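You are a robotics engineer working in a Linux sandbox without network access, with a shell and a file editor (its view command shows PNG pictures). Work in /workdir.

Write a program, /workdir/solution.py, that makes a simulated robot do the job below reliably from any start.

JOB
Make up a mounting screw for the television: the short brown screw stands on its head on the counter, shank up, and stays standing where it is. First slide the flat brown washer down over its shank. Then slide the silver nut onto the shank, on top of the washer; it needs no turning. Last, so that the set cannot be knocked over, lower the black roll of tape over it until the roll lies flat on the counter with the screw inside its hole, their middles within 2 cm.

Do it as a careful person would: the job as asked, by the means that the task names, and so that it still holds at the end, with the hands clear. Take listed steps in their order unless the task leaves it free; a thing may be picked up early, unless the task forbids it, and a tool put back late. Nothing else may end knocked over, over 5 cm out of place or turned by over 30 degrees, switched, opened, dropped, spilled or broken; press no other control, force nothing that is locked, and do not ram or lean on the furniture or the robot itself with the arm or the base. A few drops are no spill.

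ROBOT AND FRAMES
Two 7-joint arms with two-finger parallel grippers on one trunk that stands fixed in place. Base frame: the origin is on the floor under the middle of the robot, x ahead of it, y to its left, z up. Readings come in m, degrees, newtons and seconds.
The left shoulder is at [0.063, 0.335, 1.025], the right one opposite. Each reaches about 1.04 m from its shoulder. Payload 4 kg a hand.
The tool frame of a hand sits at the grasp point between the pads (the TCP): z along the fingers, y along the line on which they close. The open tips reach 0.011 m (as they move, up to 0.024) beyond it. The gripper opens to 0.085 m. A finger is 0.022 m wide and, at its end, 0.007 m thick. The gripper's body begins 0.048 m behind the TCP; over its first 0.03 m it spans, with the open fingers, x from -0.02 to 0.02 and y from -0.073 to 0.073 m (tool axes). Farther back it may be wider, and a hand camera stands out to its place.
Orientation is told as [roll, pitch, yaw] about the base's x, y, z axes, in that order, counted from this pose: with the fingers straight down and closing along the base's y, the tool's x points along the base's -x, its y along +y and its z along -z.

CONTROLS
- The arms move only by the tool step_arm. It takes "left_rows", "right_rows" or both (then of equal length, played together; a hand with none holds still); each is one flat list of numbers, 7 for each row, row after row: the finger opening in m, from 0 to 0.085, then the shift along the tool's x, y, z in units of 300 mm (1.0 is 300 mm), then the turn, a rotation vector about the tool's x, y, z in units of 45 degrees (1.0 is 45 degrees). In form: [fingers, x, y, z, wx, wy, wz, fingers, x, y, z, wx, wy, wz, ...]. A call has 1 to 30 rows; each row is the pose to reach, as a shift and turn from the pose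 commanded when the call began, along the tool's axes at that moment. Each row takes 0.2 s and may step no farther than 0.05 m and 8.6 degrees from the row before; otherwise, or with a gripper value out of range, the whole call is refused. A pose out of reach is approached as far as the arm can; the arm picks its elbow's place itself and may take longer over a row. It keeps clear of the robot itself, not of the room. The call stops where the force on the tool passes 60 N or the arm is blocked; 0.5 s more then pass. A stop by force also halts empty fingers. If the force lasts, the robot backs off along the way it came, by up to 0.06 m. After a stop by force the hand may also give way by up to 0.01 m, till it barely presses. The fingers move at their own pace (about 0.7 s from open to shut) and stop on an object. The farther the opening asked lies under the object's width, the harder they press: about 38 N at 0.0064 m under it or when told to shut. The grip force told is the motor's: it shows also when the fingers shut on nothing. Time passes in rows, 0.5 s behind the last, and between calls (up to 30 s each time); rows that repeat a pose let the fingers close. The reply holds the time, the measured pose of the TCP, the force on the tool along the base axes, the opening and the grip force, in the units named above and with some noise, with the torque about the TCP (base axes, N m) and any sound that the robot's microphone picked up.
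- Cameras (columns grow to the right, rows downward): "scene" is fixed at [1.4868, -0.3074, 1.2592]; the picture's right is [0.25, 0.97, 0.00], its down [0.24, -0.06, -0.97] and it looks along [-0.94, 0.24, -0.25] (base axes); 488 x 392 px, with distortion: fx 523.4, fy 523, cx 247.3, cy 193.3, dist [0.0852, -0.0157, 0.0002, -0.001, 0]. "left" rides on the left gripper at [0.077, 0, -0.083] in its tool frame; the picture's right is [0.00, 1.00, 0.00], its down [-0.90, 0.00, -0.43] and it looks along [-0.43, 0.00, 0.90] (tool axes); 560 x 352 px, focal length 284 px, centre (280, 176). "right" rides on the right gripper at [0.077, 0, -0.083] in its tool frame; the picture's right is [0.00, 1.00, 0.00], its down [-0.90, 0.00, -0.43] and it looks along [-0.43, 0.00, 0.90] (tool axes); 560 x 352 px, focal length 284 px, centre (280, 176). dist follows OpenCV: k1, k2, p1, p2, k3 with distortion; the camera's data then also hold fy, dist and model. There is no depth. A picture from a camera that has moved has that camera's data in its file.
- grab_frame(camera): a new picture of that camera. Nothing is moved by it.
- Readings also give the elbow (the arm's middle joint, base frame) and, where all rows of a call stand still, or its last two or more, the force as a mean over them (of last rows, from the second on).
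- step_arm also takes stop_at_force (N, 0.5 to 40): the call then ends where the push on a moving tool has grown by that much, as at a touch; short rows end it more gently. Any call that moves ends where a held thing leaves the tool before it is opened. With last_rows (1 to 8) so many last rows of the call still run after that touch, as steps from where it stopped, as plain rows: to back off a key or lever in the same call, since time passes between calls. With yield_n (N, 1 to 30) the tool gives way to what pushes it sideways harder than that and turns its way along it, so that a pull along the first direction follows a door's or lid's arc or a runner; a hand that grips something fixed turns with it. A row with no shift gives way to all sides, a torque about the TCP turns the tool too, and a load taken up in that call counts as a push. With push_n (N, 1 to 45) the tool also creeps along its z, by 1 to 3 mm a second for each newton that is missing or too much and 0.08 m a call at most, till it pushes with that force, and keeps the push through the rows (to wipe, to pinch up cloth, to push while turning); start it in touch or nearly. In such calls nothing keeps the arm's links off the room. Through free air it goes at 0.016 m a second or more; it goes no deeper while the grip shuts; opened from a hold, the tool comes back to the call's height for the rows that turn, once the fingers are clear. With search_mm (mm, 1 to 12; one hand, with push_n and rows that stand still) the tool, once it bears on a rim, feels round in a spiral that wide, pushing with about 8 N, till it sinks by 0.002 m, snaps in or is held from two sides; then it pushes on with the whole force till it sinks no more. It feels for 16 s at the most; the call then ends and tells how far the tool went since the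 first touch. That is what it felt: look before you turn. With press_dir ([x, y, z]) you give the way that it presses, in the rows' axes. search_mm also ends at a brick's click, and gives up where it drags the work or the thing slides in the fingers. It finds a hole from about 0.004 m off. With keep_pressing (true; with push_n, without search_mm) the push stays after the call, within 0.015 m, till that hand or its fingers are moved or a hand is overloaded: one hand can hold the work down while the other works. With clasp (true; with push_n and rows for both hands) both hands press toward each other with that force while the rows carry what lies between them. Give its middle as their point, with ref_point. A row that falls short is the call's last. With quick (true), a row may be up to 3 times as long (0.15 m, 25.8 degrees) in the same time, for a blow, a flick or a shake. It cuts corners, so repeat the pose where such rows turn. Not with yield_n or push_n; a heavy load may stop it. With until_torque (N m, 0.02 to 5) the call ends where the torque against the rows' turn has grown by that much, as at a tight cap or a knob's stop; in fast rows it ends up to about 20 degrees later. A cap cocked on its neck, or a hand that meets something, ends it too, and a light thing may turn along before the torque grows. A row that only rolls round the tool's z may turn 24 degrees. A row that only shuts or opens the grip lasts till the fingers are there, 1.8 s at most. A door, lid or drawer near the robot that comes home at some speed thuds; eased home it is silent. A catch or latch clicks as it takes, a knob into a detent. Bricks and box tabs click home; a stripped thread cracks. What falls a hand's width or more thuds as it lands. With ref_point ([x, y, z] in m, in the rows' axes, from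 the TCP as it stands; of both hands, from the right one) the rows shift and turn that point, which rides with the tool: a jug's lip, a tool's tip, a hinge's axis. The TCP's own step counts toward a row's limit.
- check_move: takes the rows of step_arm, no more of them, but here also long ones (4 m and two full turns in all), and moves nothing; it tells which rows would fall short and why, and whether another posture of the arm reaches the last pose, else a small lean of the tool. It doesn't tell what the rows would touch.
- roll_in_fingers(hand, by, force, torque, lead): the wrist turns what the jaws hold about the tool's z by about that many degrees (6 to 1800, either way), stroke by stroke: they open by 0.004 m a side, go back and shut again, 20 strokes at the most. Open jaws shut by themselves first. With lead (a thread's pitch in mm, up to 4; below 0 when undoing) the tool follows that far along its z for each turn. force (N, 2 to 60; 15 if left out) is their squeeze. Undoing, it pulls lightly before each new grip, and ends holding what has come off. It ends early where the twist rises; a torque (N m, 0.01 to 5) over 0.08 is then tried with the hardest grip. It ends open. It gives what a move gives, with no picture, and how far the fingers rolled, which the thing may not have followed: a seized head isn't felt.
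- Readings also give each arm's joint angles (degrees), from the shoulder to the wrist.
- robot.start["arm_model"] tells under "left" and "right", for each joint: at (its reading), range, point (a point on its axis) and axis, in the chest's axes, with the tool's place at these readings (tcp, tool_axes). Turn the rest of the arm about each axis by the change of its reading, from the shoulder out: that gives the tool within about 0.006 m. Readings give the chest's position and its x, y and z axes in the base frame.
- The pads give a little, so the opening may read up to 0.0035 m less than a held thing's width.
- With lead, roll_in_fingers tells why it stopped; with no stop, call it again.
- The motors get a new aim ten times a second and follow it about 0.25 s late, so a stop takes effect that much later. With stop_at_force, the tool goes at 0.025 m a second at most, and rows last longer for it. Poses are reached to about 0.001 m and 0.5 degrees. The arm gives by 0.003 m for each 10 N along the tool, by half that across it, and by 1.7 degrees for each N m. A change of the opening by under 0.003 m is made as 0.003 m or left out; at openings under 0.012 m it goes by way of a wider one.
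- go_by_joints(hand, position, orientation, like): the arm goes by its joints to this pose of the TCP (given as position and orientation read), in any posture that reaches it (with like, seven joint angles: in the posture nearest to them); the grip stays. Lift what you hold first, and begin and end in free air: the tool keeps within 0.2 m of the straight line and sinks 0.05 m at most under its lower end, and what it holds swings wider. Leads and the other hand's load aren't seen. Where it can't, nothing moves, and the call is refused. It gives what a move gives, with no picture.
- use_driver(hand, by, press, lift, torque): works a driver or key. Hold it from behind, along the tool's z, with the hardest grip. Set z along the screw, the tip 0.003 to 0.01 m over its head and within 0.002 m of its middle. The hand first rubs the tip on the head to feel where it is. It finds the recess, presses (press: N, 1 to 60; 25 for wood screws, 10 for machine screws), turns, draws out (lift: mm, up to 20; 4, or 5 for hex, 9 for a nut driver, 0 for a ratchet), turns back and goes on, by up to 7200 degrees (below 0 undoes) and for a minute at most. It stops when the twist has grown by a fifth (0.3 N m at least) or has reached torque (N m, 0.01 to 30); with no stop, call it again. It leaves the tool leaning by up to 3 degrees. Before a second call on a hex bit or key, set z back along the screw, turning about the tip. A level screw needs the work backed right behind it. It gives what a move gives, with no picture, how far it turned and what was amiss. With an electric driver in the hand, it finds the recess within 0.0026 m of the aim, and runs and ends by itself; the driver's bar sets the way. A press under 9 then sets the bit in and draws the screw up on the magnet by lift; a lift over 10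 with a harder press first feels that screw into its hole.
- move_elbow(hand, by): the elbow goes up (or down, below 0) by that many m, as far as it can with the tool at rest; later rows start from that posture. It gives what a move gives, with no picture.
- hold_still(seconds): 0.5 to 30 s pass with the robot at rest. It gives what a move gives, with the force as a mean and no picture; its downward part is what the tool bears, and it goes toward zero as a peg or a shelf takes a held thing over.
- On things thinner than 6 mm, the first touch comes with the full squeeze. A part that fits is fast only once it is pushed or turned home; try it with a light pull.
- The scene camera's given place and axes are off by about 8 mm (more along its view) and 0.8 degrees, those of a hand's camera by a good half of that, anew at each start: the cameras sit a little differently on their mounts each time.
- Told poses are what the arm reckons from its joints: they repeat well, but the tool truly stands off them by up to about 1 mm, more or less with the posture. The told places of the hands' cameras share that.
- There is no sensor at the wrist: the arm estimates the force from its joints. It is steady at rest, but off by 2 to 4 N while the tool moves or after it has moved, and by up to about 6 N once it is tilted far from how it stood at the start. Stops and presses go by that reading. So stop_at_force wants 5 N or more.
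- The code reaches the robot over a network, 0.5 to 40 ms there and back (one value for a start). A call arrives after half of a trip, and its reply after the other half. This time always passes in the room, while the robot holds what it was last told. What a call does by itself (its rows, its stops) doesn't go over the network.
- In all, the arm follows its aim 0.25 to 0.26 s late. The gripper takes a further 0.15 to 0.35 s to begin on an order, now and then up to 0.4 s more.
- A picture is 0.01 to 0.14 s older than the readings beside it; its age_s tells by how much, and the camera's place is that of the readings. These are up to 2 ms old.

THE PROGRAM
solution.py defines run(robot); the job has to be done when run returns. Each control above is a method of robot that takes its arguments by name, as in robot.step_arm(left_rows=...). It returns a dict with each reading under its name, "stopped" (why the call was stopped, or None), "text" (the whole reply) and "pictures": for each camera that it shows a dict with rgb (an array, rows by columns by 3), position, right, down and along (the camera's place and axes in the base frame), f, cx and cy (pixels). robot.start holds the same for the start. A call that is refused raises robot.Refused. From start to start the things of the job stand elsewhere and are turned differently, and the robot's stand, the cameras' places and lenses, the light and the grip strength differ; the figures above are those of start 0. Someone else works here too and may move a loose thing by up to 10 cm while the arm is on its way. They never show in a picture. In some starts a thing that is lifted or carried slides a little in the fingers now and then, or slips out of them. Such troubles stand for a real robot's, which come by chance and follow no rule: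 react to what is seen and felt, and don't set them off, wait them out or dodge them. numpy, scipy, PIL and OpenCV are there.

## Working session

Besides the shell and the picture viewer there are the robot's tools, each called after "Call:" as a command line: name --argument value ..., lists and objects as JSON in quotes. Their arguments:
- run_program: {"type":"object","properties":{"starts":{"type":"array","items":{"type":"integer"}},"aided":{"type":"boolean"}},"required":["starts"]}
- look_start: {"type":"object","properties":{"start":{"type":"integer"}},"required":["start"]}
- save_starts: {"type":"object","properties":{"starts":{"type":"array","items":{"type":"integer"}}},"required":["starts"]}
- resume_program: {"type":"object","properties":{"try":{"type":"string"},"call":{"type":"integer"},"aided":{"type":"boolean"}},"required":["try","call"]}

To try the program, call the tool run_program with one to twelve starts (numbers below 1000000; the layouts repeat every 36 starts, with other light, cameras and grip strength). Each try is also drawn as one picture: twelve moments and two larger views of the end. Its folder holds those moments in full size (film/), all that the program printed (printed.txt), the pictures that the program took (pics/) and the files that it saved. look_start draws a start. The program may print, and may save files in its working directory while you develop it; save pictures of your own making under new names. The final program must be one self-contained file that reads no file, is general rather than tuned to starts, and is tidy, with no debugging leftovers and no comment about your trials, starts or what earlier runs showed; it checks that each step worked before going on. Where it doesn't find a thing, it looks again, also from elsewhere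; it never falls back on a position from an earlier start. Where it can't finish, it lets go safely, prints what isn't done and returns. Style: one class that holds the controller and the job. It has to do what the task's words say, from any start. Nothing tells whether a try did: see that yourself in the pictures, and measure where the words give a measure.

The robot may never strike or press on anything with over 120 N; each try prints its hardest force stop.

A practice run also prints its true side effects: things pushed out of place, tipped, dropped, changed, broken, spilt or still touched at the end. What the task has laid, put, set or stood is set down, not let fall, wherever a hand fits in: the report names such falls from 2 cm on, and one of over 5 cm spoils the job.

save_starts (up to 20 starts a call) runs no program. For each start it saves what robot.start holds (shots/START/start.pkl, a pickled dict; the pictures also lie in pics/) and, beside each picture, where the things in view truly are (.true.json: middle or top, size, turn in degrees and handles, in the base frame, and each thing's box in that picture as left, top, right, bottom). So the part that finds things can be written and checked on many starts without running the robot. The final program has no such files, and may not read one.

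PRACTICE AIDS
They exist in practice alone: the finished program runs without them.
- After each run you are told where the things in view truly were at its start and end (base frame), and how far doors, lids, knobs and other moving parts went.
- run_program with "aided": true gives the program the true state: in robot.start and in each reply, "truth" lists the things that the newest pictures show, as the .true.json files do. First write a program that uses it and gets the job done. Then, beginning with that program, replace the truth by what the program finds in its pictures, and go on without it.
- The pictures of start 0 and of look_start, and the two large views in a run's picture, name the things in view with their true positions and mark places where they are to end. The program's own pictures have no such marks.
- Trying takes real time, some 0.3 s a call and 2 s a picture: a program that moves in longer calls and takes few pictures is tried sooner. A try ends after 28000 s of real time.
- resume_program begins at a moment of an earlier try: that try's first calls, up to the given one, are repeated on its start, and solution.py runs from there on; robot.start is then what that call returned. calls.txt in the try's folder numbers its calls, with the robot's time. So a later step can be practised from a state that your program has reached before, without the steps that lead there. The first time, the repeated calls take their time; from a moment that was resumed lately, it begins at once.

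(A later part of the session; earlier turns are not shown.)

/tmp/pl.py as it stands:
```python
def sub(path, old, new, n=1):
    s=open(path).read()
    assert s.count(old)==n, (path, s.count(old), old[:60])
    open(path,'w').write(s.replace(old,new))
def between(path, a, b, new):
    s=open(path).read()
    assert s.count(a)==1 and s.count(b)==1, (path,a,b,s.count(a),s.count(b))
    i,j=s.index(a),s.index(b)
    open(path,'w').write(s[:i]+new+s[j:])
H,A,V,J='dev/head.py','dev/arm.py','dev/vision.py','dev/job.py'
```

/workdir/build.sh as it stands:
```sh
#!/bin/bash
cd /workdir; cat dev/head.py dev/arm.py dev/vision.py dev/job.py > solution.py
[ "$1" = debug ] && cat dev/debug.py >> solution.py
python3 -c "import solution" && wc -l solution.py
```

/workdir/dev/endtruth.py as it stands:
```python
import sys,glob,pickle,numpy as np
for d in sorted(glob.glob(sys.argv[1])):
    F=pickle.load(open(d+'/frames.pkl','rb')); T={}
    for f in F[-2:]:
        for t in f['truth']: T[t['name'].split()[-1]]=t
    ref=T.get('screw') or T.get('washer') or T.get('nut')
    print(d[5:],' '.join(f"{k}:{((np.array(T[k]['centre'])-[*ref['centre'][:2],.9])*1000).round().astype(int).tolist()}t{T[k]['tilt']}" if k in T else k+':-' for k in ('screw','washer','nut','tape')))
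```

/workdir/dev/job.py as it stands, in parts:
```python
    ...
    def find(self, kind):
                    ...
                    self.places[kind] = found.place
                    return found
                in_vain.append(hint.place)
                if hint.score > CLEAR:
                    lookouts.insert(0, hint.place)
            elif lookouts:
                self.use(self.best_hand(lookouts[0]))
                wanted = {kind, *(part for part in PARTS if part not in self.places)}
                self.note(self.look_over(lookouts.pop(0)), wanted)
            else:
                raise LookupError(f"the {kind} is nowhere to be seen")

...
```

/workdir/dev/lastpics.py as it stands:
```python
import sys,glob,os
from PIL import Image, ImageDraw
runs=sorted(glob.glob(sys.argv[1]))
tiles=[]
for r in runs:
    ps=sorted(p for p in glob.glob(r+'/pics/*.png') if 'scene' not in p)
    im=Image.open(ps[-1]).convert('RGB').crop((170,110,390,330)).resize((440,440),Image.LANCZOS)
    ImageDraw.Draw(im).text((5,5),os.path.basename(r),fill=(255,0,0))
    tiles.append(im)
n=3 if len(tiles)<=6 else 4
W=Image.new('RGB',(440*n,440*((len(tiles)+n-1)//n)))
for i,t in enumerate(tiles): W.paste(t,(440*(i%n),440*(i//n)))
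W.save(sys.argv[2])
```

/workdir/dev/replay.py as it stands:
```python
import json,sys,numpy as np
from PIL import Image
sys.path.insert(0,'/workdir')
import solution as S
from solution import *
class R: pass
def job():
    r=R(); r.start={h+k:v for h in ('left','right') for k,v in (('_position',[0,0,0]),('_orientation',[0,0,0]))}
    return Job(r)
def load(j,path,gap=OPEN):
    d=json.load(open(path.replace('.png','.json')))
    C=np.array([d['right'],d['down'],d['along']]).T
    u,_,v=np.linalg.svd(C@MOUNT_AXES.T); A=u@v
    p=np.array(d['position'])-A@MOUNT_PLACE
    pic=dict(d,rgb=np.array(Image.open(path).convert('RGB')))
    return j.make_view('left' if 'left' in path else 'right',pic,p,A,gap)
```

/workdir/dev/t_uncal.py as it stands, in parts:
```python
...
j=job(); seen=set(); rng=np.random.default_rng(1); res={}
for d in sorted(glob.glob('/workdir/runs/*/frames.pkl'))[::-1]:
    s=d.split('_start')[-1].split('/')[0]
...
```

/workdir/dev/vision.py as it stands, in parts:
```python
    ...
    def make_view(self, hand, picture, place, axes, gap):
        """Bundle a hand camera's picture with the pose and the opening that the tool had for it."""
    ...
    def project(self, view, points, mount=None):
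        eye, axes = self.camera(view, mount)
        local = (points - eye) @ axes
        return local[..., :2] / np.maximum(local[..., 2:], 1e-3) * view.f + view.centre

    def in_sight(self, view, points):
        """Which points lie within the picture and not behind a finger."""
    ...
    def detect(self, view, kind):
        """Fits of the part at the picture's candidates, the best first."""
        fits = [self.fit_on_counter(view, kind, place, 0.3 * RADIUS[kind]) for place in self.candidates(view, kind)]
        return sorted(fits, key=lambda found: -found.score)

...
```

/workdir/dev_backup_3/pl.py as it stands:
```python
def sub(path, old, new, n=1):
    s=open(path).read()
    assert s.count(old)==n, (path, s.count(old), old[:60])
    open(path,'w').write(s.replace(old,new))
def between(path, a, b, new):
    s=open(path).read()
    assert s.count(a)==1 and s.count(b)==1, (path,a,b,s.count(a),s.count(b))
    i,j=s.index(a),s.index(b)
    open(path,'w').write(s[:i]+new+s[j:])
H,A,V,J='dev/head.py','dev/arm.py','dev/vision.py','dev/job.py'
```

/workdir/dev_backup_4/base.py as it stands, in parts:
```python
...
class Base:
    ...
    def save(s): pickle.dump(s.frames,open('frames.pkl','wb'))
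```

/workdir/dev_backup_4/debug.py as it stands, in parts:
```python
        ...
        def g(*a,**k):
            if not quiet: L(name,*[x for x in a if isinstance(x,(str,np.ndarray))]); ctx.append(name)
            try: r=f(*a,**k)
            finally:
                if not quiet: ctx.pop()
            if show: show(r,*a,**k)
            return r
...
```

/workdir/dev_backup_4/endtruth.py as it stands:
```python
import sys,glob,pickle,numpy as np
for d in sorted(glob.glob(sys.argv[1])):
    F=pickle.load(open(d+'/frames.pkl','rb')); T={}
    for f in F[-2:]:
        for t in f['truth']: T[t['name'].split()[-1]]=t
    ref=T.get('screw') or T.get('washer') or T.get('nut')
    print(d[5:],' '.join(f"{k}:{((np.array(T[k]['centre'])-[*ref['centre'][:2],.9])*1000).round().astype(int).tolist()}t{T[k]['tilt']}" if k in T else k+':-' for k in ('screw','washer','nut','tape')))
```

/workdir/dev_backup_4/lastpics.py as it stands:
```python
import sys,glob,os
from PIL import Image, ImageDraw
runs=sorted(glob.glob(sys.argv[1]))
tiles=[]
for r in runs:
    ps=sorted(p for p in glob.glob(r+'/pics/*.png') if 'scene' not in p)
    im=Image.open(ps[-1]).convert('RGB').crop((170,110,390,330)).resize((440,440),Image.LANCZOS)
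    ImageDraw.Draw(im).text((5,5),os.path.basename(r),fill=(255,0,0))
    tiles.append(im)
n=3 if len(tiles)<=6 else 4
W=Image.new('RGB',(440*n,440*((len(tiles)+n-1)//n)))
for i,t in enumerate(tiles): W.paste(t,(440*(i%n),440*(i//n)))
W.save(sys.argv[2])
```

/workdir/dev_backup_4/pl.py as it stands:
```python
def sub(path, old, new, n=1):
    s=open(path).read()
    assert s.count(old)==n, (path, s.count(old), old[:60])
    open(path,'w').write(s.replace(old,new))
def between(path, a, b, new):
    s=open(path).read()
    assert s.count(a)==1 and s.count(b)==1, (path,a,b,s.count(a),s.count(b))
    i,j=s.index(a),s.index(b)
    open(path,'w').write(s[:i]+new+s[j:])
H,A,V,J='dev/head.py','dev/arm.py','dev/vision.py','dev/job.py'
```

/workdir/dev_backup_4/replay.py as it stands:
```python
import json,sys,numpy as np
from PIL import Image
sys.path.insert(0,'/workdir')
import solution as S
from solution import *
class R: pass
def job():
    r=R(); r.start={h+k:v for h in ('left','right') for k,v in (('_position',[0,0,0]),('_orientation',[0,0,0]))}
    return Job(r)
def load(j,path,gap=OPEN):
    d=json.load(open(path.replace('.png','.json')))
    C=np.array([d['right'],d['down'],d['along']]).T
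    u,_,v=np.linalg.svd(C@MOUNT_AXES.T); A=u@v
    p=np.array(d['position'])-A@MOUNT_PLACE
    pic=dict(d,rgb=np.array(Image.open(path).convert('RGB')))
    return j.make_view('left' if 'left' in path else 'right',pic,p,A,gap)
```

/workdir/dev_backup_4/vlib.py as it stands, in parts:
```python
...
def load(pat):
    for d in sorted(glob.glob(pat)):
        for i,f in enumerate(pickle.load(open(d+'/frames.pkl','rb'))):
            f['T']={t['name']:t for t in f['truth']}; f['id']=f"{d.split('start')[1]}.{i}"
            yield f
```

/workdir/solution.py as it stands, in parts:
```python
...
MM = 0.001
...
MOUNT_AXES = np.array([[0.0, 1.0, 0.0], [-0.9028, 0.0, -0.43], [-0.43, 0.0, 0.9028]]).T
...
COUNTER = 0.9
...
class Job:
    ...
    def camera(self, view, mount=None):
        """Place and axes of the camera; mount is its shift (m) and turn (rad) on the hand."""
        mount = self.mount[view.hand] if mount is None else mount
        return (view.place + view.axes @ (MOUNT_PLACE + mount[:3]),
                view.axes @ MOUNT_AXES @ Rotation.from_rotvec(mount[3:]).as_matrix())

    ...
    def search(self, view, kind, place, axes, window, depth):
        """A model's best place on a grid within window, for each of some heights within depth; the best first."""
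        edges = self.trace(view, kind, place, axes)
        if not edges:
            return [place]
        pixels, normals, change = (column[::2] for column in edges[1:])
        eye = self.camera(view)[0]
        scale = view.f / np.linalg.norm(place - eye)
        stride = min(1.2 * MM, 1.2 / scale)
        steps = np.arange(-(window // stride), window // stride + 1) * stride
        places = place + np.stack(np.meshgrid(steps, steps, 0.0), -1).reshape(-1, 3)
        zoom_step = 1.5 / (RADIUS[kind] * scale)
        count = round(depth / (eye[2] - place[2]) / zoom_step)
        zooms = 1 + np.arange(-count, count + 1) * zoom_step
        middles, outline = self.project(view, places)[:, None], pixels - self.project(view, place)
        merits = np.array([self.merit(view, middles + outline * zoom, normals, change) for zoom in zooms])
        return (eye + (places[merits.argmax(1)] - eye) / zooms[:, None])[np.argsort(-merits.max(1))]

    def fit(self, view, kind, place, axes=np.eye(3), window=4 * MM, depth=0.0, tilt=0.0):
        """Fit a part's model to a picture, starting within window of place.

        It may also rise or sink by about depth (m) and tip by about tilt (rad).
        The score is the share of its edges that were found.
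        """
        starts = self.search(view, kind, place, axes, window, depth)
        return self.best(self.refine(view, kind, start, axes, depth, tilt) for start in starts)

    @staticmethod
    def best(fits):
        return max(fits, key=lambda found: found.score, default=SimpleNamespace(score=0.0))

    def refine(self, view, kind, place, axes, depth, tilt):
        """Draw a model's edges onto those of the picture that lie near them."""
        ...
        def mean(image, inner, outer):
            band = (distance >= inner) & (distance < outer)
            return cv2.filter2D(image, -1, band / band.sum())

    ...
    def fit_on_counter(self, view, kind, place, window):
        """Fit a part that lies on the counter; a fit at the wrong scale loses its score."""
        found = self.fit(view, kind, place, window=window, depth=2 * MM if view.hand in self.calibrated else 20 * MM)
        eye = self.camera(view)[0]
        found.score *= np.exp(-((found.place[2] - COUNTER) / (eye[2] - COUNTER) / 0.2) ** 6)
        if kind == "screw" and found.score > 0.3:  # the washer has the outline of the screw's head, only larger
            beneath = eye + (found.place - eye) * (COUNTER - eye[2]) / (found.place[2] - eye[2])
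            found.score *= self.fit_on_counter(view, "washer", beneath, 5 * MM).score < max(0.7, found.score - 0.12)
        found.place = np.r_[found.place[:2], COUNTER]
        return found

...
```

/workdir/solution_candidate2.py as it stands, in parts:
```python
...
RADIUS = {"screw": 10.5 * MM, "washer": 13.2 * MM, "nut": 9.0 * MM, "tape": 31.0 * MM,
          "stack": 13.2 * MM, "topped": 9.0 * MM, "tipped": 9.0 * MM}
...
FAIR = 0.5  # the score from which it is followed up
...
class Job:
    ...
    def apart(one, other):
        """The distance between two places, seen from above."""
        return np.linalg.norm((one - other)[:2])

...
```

```bash
cd /workdir && grep -n "mount" runs/044_start1012/log.txt; sed -n 1,60p runs/044_start1012/log.txt | cut -c1-200
```

```text
54:  59.2    mount [ 0.19 -3.12 14.13] [-0.08  0.04  0.05] [438.9   56.02 900.  ]
88: 107.0    mount [ 0.19 -3.12 14.13] [-0.08  0.04  0.05] [438.9   56.02 900.  ]
218: 237.1    mount [3.03 1.9  1.03] [-0.18 -0.16  0.34] [439.98  54.81 900.  ]
   0.0  hints {'screw': [(1.0, [0.443, 0.059])], 'washer': [(0.95, [0.435, -0.048])], 'nut': [(0.94, [0.544, 0.097])], 'tape': []}
   0.0  hints {'screw': [(1.0, [0.443, 0.059]), (0.89, [0.437, 0.051])], 'washer': [(0.95, [0.435, -0.048]), (0.91, [0.434, -0.051])], 'nut': [(0.94, [0.544, 0.097]), (0.95, [0.524, 0.098])], 'tape': 
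  27.0  find screw
  27.0    inspect screw [0.44 0.06 0.9 ]
  31.7      PIC 0 left {'washer': ([0.433, -0.05, 0.901], 0), 'screw': ([0.439, 0.056, 0.911], 0), 'nut': ([0.521, 0.092, 0.904], 0), 'tape': ([0.723, -0.358, 0.909], 0)}
  31.7      fit screw [437.05  53.37 914.1 ] 1.0
  31.7      fit washer [420.15  63.27 885.99] 0.83
  31.7  locate washer
  31.7    find washer
  31.7      inspect washer [ 0.43 -0.05  0.9 ]
  34.1        PIC 1 left 
  34.1        fit washer [430.73 -52.08 914.  ] 0.95
  34.1    calibrate
  37.1      PIC 2 left 
  37.1      fit screw [436.55  53.99 912.84] 1.0
  40.5      PIC 3 left 
  40.5      fit screw [436.14  56.36 914.48] 1.0
  42.5      PIC 4 left 
  42.5      fit screw [436.26  59.64 887.25] 1.0
  45.9      PIC 5 left 
  45.9      fit screw [437.07  53.62 914.16] 0.99
  48.9      PIC 6 left 
  48.9      fit screw [436.92  53.68 914.3 ] 0.98
  52.3      PIC 7 left 
  52.3      fit screw [439.67  52.55 887.06] 0.98
  55.1      PIC 8 left 
  55.1      fit screw [440.61  53.43 914.03] 1.0
  59.2      PIC 9 left 
  59.2      fit screw [437.1   53.62 913.95] 1.0
  59.2      fit screw [438.73  56.08 900.  ] 1.0
  59.2      fit screw [439.14  55.79 900.  ] 0.99
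  59.2      fit screw [438.82  56.02 900.  ] 1.0
  59.2      fit screw [438.83  55.93 900.  ] 0.99
  59.2      fit screw [438.88  56.14 900.  ] 0.96
  59.2      fit screw [438.89  56.07 900.  ] 0.97
  59.2      fit screw [439.03  55.97 900.  ] 1.0
  59.2      fit screw [439.02  56.01 900.  ] 1.0
  59.2      fit screw [438.76  56.09 900.  ] 1.0
  59.2      fit screw [439.14  55.78 900.  ] 1.0
  59.2      fit screw [438.82  56.06 900.  ] 1.0
  59.2      fit screw [438.84  55.96 900.  ] 0.99
  59.2      fit screw [438.86  56.14 900.  ] 0.96
  59.2      fit screw [438.87  56.05 900.  ] 0.97
  59.2      fit screw [439.02  55.97 900.  ] 1.0
  59.2      fit screw [439.02  56.01 900.  ] 1.0
  59.2      fit screw [438.76  56.08 900.  ] 1.0
  59.2      fit screw [439.14  55.79 900.  ] 1.0
  59.2      fit screw [438.82  56.06 900.  ] 1.0
  59.2      fit screw [438.83  55.96 900.  ] 0.99
  59.2      fit screw [438.86  56.15 900.  ] 0.98
  59.2      fit screw [438.87  56.05 900.  ] 0.97
  59.2      fit screw [439.02  55.96 900.  ] 1.0
  59.2      fit screw [439.02  56.01 900.  ] 1.0
  59.2    mount [ 0.19 -3.12 14.13] [-0.08  0.04  0.05] [438.9   56.02 900.  ]
  59.2    inspect washer [ 0.43 -0.05  0.9 ]
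  63.2      PIC 10 left 
  63.2      fit washer [432.91 -49.97 899.95] 0.97
  63.2  pick
  63.2    grasp left [-46.14   0.  ]
  66.6    PIC 11 left 
```

```bash
cd /workdir && cat > /tmp/p15.py <<'E'
exec(open('/workdir/dev/pl.py').read())
sub(V,'''        The score is the share of its edges that were found.
        """
        starts = self.search(view, kind, place, axes, window, depth)
        return self.best(self.refine(view, kind, start, axes, depth, tilt) for start in starts)
''','''        The score is the share of its edges that were found; a fit at the wrong scale loses it.
        """
        starts = self.search(view, kind, place, axes, window, depth)
        fits = [self.refine(view, kind, start, axes, depth, tilt) for start in starts]
        for found in fits:
            found.score *= np.exp(-((found.place[2] - place[2]) / (self.camera(view)[0][2] - place[2]) / 0.2) ** 6)
        return self.best(fits)
''')
sub(V,'''        """Fit a part that lies on the counter; a fit at the wrong scale loses its score."""
''','''        """Fit a part that lies on the counter, which a camera that is not calibrated may see too near or too far."""
''')
sub(V,'''        eye = self.camera(view)[0]
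        found.score *= np.exp(-((found.place[2] - COUNTER) / (eye[2] - COUNTER) / 0.2) ** 6)
        if kind == "screw" and found.score > 0.3:  # the washer has the outline of the screw's head, only larger
''','''        if kind == "screw" and found.score > 0.3:  # the washer has the outline of the screw's head, only larger
            eye = self.camera(view)[0]
''')
E
python3 /tmp/p15.py && ./build.sh && awk 'length>120' solution.py; sed -i 's/^    found.score\*=np.exp.*$/    return found/' dev/t_veto2.py; (python3 dev/t_veto2.py > /tmp/o1.txt; python3 - >> /tmp/o1.txt <<'E'
import pickle,numpy as np
rows=pickle.load(open('/tmp/veto_rows.pkl','rb'))
for name,rule in (('new',lambda a,b:b<max(.7,a-.12)),):
  for close in (True,False):
    for k in ('screw','washer'):
        print(name,'close' if close else 'far',k,[round(float(np.mean([(x[4]>(.6 if close else .5)) and rule(x[4],x[5]) for x in rows if x[1]==k and x[2]==close and x[3]==o and x[0]!='153'])),2) for o in (-20,-14,-7,0,7,14,20)])
E
) & python3 dev/t_uncal.py; wait; cat /tmp/o1.txt | grep -v '^far'
```

```text
953 solution.py
nut -18 76 score [0.28 0.5  0.82] err [ 6.92 16.03] [('199', 0.44), ('195', 0.51), ('118', 0.59), ('116', 0.28), ('27', 0.47), ('10', 0.59), ('106', 0.56), ('104', 0.52), ('1', 0.39)]
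nut -10 76 score [0.23 0.73 0.85] err [ 5.59 13.96] [('126', 0.23)]
nut 0 76 score [0.73 0.77 0.84] err [ 3.26 10.9 ] []
nut 10 76 score [0.42 0.75 0.83] err [ 5.25 12.73] [('34', 0.42)]
nut 18 76 score [0.26 0.74 0.82] err [ 8.69 16.02] [('145', 0.26)]
screw -18 80 score [0.63 0.72 0.9 ] err [ 8.62 15.28] []
screw -10 80 score [0.79 0.82 1.  ] err [ 6.09 14.52] []
screw 0 80 score [0.8  0.82 1.  ] err [2.98 8.02] []
screw 10 80 score [0.8  0.82 1.  ] err [ 5.08 12.28] []
screw 18 80 score [0.8  0.82 0.99] err [ 8.3  15.95] []
tape -18 73 score [0.58 0.82 0.92] err [ 6.04 14.81] [('168', 0.58)]
tape -10 73 score [0.88 0.93 0.98] err [3.74 9.55] []
tape 0 73 score [0.89 0.93 0.98] err [3.86 8.08] []
tape 10 73 score [0.88 0.93 0.98] err [ 3.95 10.14] []
tape 18 73 score [0.87 0.92 0.97] err [ 5.21 11.64] []
washer -18 83 score [0.71 0.78 0.89] err [ 8.49 15.17] []
washer -10 83 score [0.91 0.93 0.98] err [ 5.77 11.19] []
washer 0 83 score [0.92 0.95 0.98] err [3.18 9.13] []
washer 10 83 score [0.91 0.94 0.98] err [ 4.6 12.3] []
washer 18 83 score [0.9  0.92 0.97] err [ 7.9  13.21] []
[]
close screw -20 55 screw [0.62 0.65 0.82 0.9  0.91] washer [0.26 0.29 0.34 0.45 0.74] diff [0.13 0.26 0.46 0.59 0.61]
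close screw -14 55 screw [0.77 0.81 0.98 0.99 0.99] washer [0.27 0.3  0.35 0.53 0.76] diff [0.04 0.41 0.62 0.67 0.7 ]
close screw -7 55 screw [0.7  0.85 1.   1.   1.  ] washer [0.31 0.32 0.37 0.51 0.76] diff [-0.06  0.41  0.6   0.67  0.68]
close screw 0 55 screw [0.67 0.85 1.   1.   1.  ] washer [0.27 0.33 0.4  0.55 0.76] diff [-0.09  0.39  0.57  0.66  0.73]
close screw 7 55 screw [0.67 0.85 1.   1.   1.  ] washer [0.37 0.39 0.53 0.65 0.76] diff [-0.1   0.29  0.44  0.58  0.62]
close screw 14 55 screw [0.61 0.84 1.   1.   1.  ] washer [0.56 0.61 0.73 0.79 0.81] diff [-0.1   0.15  0.24  0.3   0.32]
close screw 20 55 screw [0.5  0.83 0.97 0.99 0.99] washer [0.6  0.65 0.77 0.82 0.84] diff [-0.1   0.1   0.18  0.23  0.26]
close washer -20 85 screw [0.77 0.91 1.   1.   1.  ] washer [0.65 0.72 0.84 0.91 0.94] diff [-0.05  0.07  0.15  0.27  0.35]
close washer -14 85 screw [0.77 0.9  0.99 1.   1.  ] washer [0.76 0.91 0.97 0.99 0.99] diff [-0.15 -0.02  0.02  0.07  0.12]
close washer -7 85 screw [0.7  0.84 0.91 0.94 0.96] washer [0.76 0.92 0.98 1.   1.  ] diff [-0.21 -0.13 -0.07 -0.02  0.05]
close washer 0 85 screw [0.59 0.64 0.71 0.8  0.84] washer [0.76 0.92 0.98 1.   1.  ] diff [-0.41 -0.36 -0.27 -0.17 -0.09]
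close washer 7 85 screw [0.37 0.51 0.62 0.76 0.85] washer [0.76 0.93 0.98 1.   1.  ] diff [-0.56 -0.49 -0.36 -0.21 -0.1 ]
close washer 14 85 screw [0.37 0.5  0.66 0.8  0.85] washer [0.71 0.92 0.98 1.   1.  ] diff [-0.54 -0.5  -0.31 -0.15 -0.1 ]
close washer 20 85 screw [0.39 0.46 0.59 0.79 0.85] washer [0.6  0.9  0.96 0.98 0.99] diff [-0.56 -0.49 -0.35 -0.15 -0.1 ]
new close screw [1.0, 1.0, 1.0, 1.0, 1.0, 1.0, 0.94]
new close washer [0.71, 0.0, 0.0, 0.0, 0.0, 0.0, 0.0]
new far screw [0.7, 0.7, 0.7, 0.7, 0.7, 0.7, 0.7]
new far washer [0.0, 0.0, 0.0, 0.0, 0.09, 0.0, 0.0]
```

```bash
cd /workdir && cat > dev/t_far.py <<'E'
import sys,glob,pickle; sys.path.insert(0,'/workdir/dev')
from replay import *
np.set_printoptions(suppress=True,precision=2,linewidth=200)
j=job(); seen=set(); rng=np.random.default_rng(1); res={}; tiles=[]
for d in sorted(glob.glob('/workdir/runs/*/frames.pkl'))[::-1]:
    s=d.split('_start')[-1].split('/')[0]
    if s in seen: continue
    try: F=pickle.load(open(d,'rb'))
    except Exception: continue
    if not F or 'mount' not in F[0] or F[0]['t']>60 or np.any(F[0]['mount']): continue
    seen.add(s); picked=False; n=0
    for f in F:
        picked|='pick' in f['tag']
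        if not f['tag'].endswith('look_over') or n>=3: continue
        n+=1
        T={t['name'].split()[-1]:t for t in f['truth'] if 'centre' in t}
        v=j.make_view(f['hand'],f,f['p'],f['R'],f['width'])
        for k in ('screw','washer','nut','tape'):
            if k not in T or T[k]['centre'][2]>{'screw':1,'washer':.903,'nut':.906,'tape':.911}[k] or T[k].get('tilt',0)%180>10: continue
            c=np.r_[T[k]['centre'][:2],COUNTER]
            if any(o!=k and j.apart(np.array(T[o]['centre']),c)<.03 for o in RADIUS if o in T): continue
            if k=='screw' and ('washer' not in T and picked): continue
            r=RADIUS[k]*1.4
            if not j.in_sight(v,c+np.array([[r,0,0],[-r,0,0],[0,r,0],[0,-r,0],[0,0,.02]])).all(): continue
            sc=max([g.score for g in j.detect(v,k) if j.apart(g.place,c)<.02],default=-1)
            res.setdefault(k,[]).append((s,sc,j.project(v,c)))
            if sc<=FAIR:
                u=j.project(v,c).astype(int); im=cv2.resize(np.pad(f['rgb'],((50,50),(50,50),(0,0)))[u[1]:u[1]+100,u[0]:u[0]+100],None,fx=2.5,fy=2.5)
                cv2.putText(im,f'{s} {k} {sc:.2f}',(3,15),0,.5,(255,0,0),1); tiles.append(im)
for k,r in res.items():
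    a=np.array([x[1] for x in r]); print(k,len(r),np.percentile(a,[0,5,25,50]),(a>FAIR).mean(),[(x[0],round(float(x[1]),2),x[2].round().tolist()) for x in r if x[1]<=FAIR])
tiles+= [tiles[0]*0]*(-len(tiles)%5)
Image.fromarray(np.vstack([np.hstack(tiles[i:i+5]) for i in range(0,len(tiles),5)])).save('/tmp/far.png')
E
python3 dev/t_far.py
```

```text
screw 82 [0.71 0.76 0.86 0.92] 1.0 []
washer 89 [0.85 0.88 0.95 0.98] 1.0 []
nut 41 [0.67 0.7  0.77 0.84] 1.0 []
tape 7 [0.97 0.97 0.98 0.98] 1.0 []Traceback (most recent call last):
  File "/workdir/dev/t_far.py", line 32, in <module>
    tiles+= [tiles[0]*0]*(-len(tiles)%5)
             ~~~~~^^^
IndexError: list index out of range
```

```bash
cd /workdir && ./build.sh debug && cat >> solution.py <<'E'
_run=run
def run(robot):
    global MOUNT_PLACE
    rng=np.random.default_rng(int(robot.start['pictures']['left']['rgb'].sum()))
    off=np.r_[rng.normal(0,3,2),rng.choice([-11,11])]
    print('extra mount error',off.round(1))
    MOUNT_PLACE=np.array([0.077,0.0,-0.0825])-MOUNT_AXES@off*MM
    _run(robot)
E
```

```text
1023 solution.py
```

Call:
run_program --starts '[220,223,226,229,232,235,238,241]' --aided true

```text
start 220: the program ran to its end; ended at 239 s after 194 calls; force stops 0; side effects: none; picture: runs/045_start220/film.png
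truly, at the start (base frame, m): tube washer middle [0.433, -0.05, 0.901], turned -10.0 degrees; tube screw middle [0.439, 0.056, 0.911], turned -90.0 degrees; nut middle [0.521, 0.092, 0.904], turned -73.0 degrees; insulating tape middle [0.723, -0.358, 0.909], turned 116.0 degrees; counter front strip top [0.51, 0.025, 0.9], turned -90.0 degrees
truly, at the end (base frame, m): tube washer middle [0.44, 0.055, 0.908], turned 10.0 degrees; tube screw middle [0.44, 0.055, 0.911], turned -90.0 degrees; nut middle [0.441, 0.054, 0.913], turned -37.0 degrees; insulating tape middle [0.441, 0.056, 0.909], turned 153.0 degrees; counter front strip top [0.51, 0.025, 0.9], turned -90.0 degrees; enamel mug middle [0.47, -0.605, 0.94], turned 180.0 degrees; lid middle [0.59, -0.605, 1.11], turned -90.0 degrees; water bottle middle [0.59, -0.605, 1.006], turned -90.0 degrees; kettle lid middle [0.478, -0.755, 1.037], turned 180.0 degrees
extra mount error [ 5.4 -2.  11. ]
nut: it slipped out of the fingers
tape: it slipped out of the fingers
Done: washer and nut are on the screw, and the tape lies round it.

start 223: the program ran to its end; ended at 167 s after 127 calls; force stops 0; side effects: none; picture: runs/045_start223/film.png
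truly, at the start (base frame, m): tube washer middle [0.409, -0.074, 0.901], turned -69.0 degrees; tube screw middle [0.505, -0.042, 0.911], turned -90.0 degrees; nut middle [0.598, -0.124, 0.904], turned 146.0 degrees; insulating tape middle [0.823, -0.313, 0.909], turned 34.0 degrees; counter front strip top [0.51, -0.025, 0.9], turned -90.0 degrees; cross-head screwdriver middle [0.876, 0.23, 0.913], turned 16.0 degrees
truly, at the end (base frame, m): tube washer middle [0.506, -0.041, 0.908], turned -71.0 degrees; tube screw middle [0.506, -0.041, 0.911], turned -91.0 degrees; nut middle [0.507, -0.041, 0.913], turned 154.0 degrees; insulating tape middle [0.506, -0.04, 0.909], turned 66.0 degrees; counter front strip top [0.51, -0.025, 0.9], turned -90.0 degrees
extra mount error [ -0.1   1.  -11. ]
Done: washer and nut are on the screw, and the tape lies round it.

start 226: the program ran to its end; ended at 203 s after 151 calls; force stops 0; side effects: none; picture: runs/045_start226/film.png
truly, at the start (base frame, m): tube washer middle [0.459, 0.238, 0.901], turned 168.0 degrees; tube screw middle [0.432, 0.156, 0.911], turned -90.0 degrees; nut middle [0.436, -0.147, 0.904], turned 93.0 degrees; insulating tape middle [0.726, -0.098, 0.909], turned 10.0 degrees; counter front strip top [0.46, 0.025, 0.9], turned -90.0 degrees
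truly, at the end (base frame, m): tube washer middle [0.433, 0.156, 0.908], turned 170.0 degrees; tube screw middle [0.433, 0.156, 0.911], turned -91.0 degrees; nut middle [0.433, 0.156, 0.913], turned 95.0 degrees; insulating tape middle [0.433, 0.155, 0.909], turned 44.0 degrees; counter front strip top [0.46, 0.025, 0.9], turned -90.0 degrees; lid middle [0.54, -0.605, 1.11], turned -90.0 degrees; enamel mug middle [0.42, -0.605, 0.94], turned 180.0 degrees; water bottle middle [0.54, -0.605, 1.006], turned -90.0 degrees; kettle lid middle [0.428, -0.755, 1.037], turned 180.0 degrees; stove kettle middle [0.445, -0.755, 1.012], turned 180.0 degrees
extra mount error [ 2.4 -8.6 11. ]
Done: washer and nut are on the screw, and the tape lies round it.

start 229: the program ran to its end; ended at 220 s after 157 calls; force stops 0; side effects: none; picture: runs/045_start229/film.png
truly, at the start (base frame, m): tube washer middle [0.588, 0.073, 0.901], turned -72.0 degrees; tube screw middle [0.524, 0.238, 0.911], turned -90.0 degrees; nut middle [0.468, -0.357, 0.904], turned -79.0 degrees; insulating tape middle [0.723, -0.12, 0.909], turned -149.0 degrees; counter front strip top [0.51, 0.025, 0.9], turned -90.0 degrees; enamel mug middle [0.47, -0.605, 0.94], turned -180.0 degrees; lid middle [0.59, -0.605, 1.11], turned -90.0 degrees; water bottle middle [0.59, -0.605, 1.006], turned -90.0 degrees; cross-head screwdriver middle [0.876, 0.28, 0.913], turned 16.0 degrees; flat screwdriver middle [0.827, 0.387, 0.912], turned 32.0 degrees
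truly, at the end (base frame, m): tube washer middle [0.526, 0.238, 0.908], turned -41.0 degrees; tube screw middle [0.526, 0.238, 0.911], turned -89.0 degrees; insulating tape middle [0.525, 0.238, 0.909], turned -116.0 degrees; counter front strip top [0.51, 0.025, 0.9], turned -90.0 degrees; enamel mug middle [0.47, -0.605, 0.94], turned -180.0 degrees; lid middle [0.59, -0.605, 1.11], turned -90.0 degrees; water bottle middle [0.59, -0.605, 1.006], turned -90.0 degrees
extra mount error [ -3.6  -0.6 -11. ]
Done: washer and nut are on the screw, and the tape lies round it.

start 232: the program ran to its end; ended at 326 s after 216 calls; force stops 0; side effects: none; picture: runs/045_start232/film.png
truly, at the start (base frame, m): tube washer middle [0.532, -0.092, 0.901], turned -64.0 degrees; tube screw middle [0.448, -0.218, 0.911], turned -90.0 degrees; nut middle [0.386, -0.222, 0.904], turned 6.0 degrees; insulating tape middle [0.844, -0.104, 0.909], turned 0.0 degrees; counter front strip top [0.51, 0.025, 0.9], turned -90.0 degrees; lid middle [0.59, -0.605, 1.11], turned -90.0 degrees; enamel mug middle [0.47, -0.605, 0.94], turned 180.0 degrees; water bottle middle [0.59, -0.605, 1.006], turned -90.0 degrees; stove kettle middle [0.495, -0.755, 1.012], turned 180.0 degrees; cross-head screwdriver middle [0.876, 0.28, 0.913], turned 16.0 degrees
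truly, at the end (base frame, m): tube washer middle [0.449, -0.218, 0.908], turned -147.0 degrees; tube screw middle [0.449, -0.218, 0.911], turned -91.0 degrees; nut middle [0.45, -0.218, 0.913], turned 16.0 degrees; insulating tape middle [0.45, -0.218, 0.909], turned 1.0 degrees; counter front strip top [0.51, 0.025, 0.9], turned -90.0 degrees; enamel mug middle [0.47, -0.605, 0.94], turned 180.0 degrees; lid middle [0.59, -0.605, 1.11], turned -90.0 degrees; water bottle middle [0.59, -0.605, 1.006], turned -90.0 degrees
extra mount error [  0.3  -2.6 -11. ]
washer: it slipped out of the fingers
tape: it slipped out of the fingers
Done: washer and nut are on the screw, and the tape lies round it.

start 235: the program ran to its end; ended at 205 s after 149 calls; force stops 0; side effects: none; picture: runs/045_start235/film.png
truly, at the start (base frame, m): tube washer middle [0.443, 0.282, 0.901], turned -90.0 degrees; tube screw middle [0.537, -0.036, 0.911], turned -90.0 degrees; nut middle [0.511, -0.077, 0.904], turned -108.0 degrees; insulating tape middle [0.66, -0.228, 0.909], turned -3.0 degrees; counter front strip top [0.51, 0.075, 0.9], turned -90.0 degrees
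truly, at the end (base frame, m): tube washer middle [0.538, -0.036, 0.908], turned -110.0 degrees; tube screw middle [0.538, -0.036, 0.911], turned -90.0 degrees; nut middle [0.539, -0.036, 0.913], turned -99.0 degrees; insulating tape middle [0.539, -0.036, 0.909], turned 19.0 degrees; counter front strip top [0.51, 0.075, 0.9], turned -90.0 degrees; enamel mug middle [0.47, -0.555, 0.94], turned -180.0 degrees; lid middle [0.59, -0.555, 1.11], turned -90.0 degrees; water bottle middle [0.59, -0.555, 1.006], turned -90.0 degrees; stove kettle middle [0.495, -0.705, 1.012], turned 180.0 degrees
extra mount error [ -2.7  -3.5 -11. ]
Done: washer and nut are on the screw, and the tape lies round it.

start 238: the program ran to its end; ended at 178 s after 130 calls; force stops 0; side effects: none; picture: runs/045_start238/film.png
truly, at the start (base frame, m): tube washer middle [0.496, -0.082, 0.901], turned -83.0 degrees; tube screw middle [0.614, -0.185, 0.911], turned -90.0 degrees; nut middle [0.671, -0.195, 0.904], turned -39.0 degrees; insulating tape middle [0.783, -0.177, 0.909], turned -162.0 degrees; counter front strip top [0.56, 0.025, 0.9], turned -90.0 degrees; enamel mug middle [0.52, -0.605, 0.94], turned 180.0 degrees; lid middle [0.64, -0.605, 1.11], turned -90.0 degrees
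truly, at the end (base frame, m): nut middle [0.616, -0.184, 0.913], turned -45.0 degrees; insulating tape middle [0.616, -0.184, 0.909], turned -156.0 degrees; counter front strip top [0.56, 0.025, 0.9], turned -90.0 degrees; enamel mug middle [0.52, -0.605, 0.94], turned 180.0 degrees; lid middle [0.64, -0.605, 1.11], turned -90.0 degrees
extra mount error [ 2.  -2.9 11. ]
Done: washer and nut are on the screw, and the tape lies round it.

start 241: the program ran to its end; ended at 397 s after 274 calls; force stops 0; side effects: none; picture: runs/045_start241/film.png
truly, at the start (base frame, m): tube washer middle [0.625, 0.063, 0.901], turned 64.0 degrees; tube screw middle [0.578, 0.171, 0.911], turned -90.0 degrees; nut middle [0.523, 0.031, 0.904], turned 67.0 degrees; insulating tape middle [0.853, -0.173, 0.909], turned -163.0 degrees; counter front strip top [0.51, 0.025, 0.9], turned -90.0 degrees
truly, at the end (base frame, m): tube washer middle [0.579, 0.17, 0.908], turned 82.0 degrees; tube screw middle [0.579, 0.171, 0.911], turned -89.0 degrees; nut middle [0.58, 0.17, 0.913], turned -138.0 degrees; insulating tape middle [0.579, 0.171, 0.909], turned -130.0 degrees; counter front strip top [0.51, 0.025, 0.9], turned -90.0 degrees; enamel mug middle [0.47, -0.605, 0.94], turned 180.0 degrees; lid middle [0.59, -0.605, 1.11], turned -90.0 degrees; water bottle middle [0.59, -0.605, 1.006], turned -90.0 degrees
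extra mount error [  6.8  -4.9 -11. ]
nut: it slipped out of the fingers
nut: it had to be laid flat
Done: washer and nut are on the screw, and the tape lies round it.
```

```bash
cd /workdir && for d in runs/045_*; do echo $d; grep -h "mount" $d/log.txt | cut -c1-90 | sort -u -k3,6; grep -c "inspect" $d/log.txt; done; python3 dev/endtruth.py 'runs/045_*'; python3 dev/lastpics.py 'runs/045_*' /tmp/last045.png; grep -n "inspect\|look_over\|\*\*\*" runs/045_start232/log.txt | cut -c1-110; ./build.sh
```

```text
runs/045_start220
 180.6    mount [-5.57  5.5  19.1 ] [ 0.01 -0.01  0.01] [440.45  54.25 900.  ]
  56.2    mount [5.36 6.41 3.42] [-0.03 -0.18  0.  ] [438.87  55.81 900.  ]
8
runs/045_start223
  58.9    mount [  9.52   5.05 -16.3 ] [0.36 0.23 0.24] [504.9  -42.37 900.  ]
6
runs/045_start226
  61.7    mount [ 0.73 -0.57 15.68] [0.1  0.58 0.39] [431.97 155.69 900.  ]
 164.9    mount [ 6.22  2.8  11.64] [ 0.25  0.09 -0.14] [433.31 155.28 900.  ]
7
runs/045_start229
 147.0    mount [  2.14  -2.51 -14.82] [ 0.06 -0.22  0.19] [525.89 237.91 900.  ]
  62.7    mount [  8.12  -4.87 -12.72] [ 0.04 -0.54  0.16] [524.06 237.95 900.  ]
7
runs/045_start232
  58.4    mount [ 2.43 -2.19 -2.82] [ 0.06 -0.2  -0.22] [ 448.46 -218.7   900.  ]
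7
runs/045_start235
 168.4    mount [  5.28 -10.24  -5.23] [-0.23  0.22  0.09] [538.51 -35.45 900.  ]
  66.5    mount [ 2.37 -0.76 -9.87] [ 0.11  0.48 -0.15] [537.14 -35.73 900.  ]
6
runs/045_start238
  60.8    mount [-3.13  3.11  4.76] [ 0.04  0.26 -0.13] [ 613.74 -185.04  900.  ]
5
runs/045_start241
 355.1    mount [ 12.     3.25 -13.89] [0.02 0.26 0.06] [579.27 170.44 900.  ]
  63.3    mount [ 9.55  9.96 -4.28] [ 0.03 -0.36 -0.17] [577.89 170.93 900.  ]
10
045_start220 screw:[0, 0, 11]t0 washer:[0, 0, 8]t0 nut:[1, -1, 13]t0 tape:[1, 1, 9]t0
045_start223 screw:[0, 0, 11]t0 washer:[0, 0, 8]t0 nut:[1, 0, 13]t0 tape:[0, 1, 9]t0
045_start226 screw:[0, 0, 11]t0 washer:[0, 0, 8]t0 nut:[0, 0, 13]t0 tape:[0, -1, 9]t0
045_start229 screw:[0, 0, 11]t0 washer:[0, 0, 8]t0 nut:[-1, 0, 13]t0 tape:[-1, 0, 9]t0
045_start232 screw:[0, 0, 11]t0 washer:[0, 0, 8]t0 nut:[1, 0, 13]t0 tape:[1, 0, 9]t0
045_start235 screw:[0, 0, 11]t0 washer:[0, 0, 8]t0 nut:[1, 0, 13]t0 tape:[1, 0, 9]t0
045_start238 screw:[0, 0, 11]t0 washer:[0, 0, 8]t0 nut:[1, 0, 13]t0 tape:[1, 0, 9]t0
045_start241 screw:[0, 0, 11]t0 washer:[0, -1, 8]t0 nut:[1, -1, 13]t0 tape:[0, 0, 9]t0
4:  27.8    inspect screw [ 0.45 -0.22  0.9 ]
10:  31.4      inspect washer [ 0.54 -0.1   0.9 ]
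55:  58.4    inspect washer [ 0.53 -0.1   0.9 ]
72:  78.7  *** washer: it slipped out of the fingers
96: 117.9      look_over [ 0.45 -0.19  0.9 ]
99: 128.1      inspect washer [ 0.45 -0.19  0.9 ]
133: 164.8      inspect nut [ 0.39 -0.22  0.9 ]
167: 193.3      look_over [0.47 0.2  0.9 ]
171: 198.8      look_over [ 0.47 -0.22  0.9 ]
174: 201.7      look_over [ 0.68 -0.22  0.9 ]
177: 204.5      look_over [ 0.85 -0.2   0.9 ]
180: 206.9      inspect tape [ 0.84 -0.11  0.9 ]
197: 223.6  *** tape: it slipped out of the fingers
220: 263.2      look_over [ 0.44 -0.22  0.9 ]
223: 292.7      inspect tape [ 0.54 -0.19  0.9 ]
259: 323.1  *** Done: washer and nut are on the screw, and the tape lies round it.
953 solution.py
```

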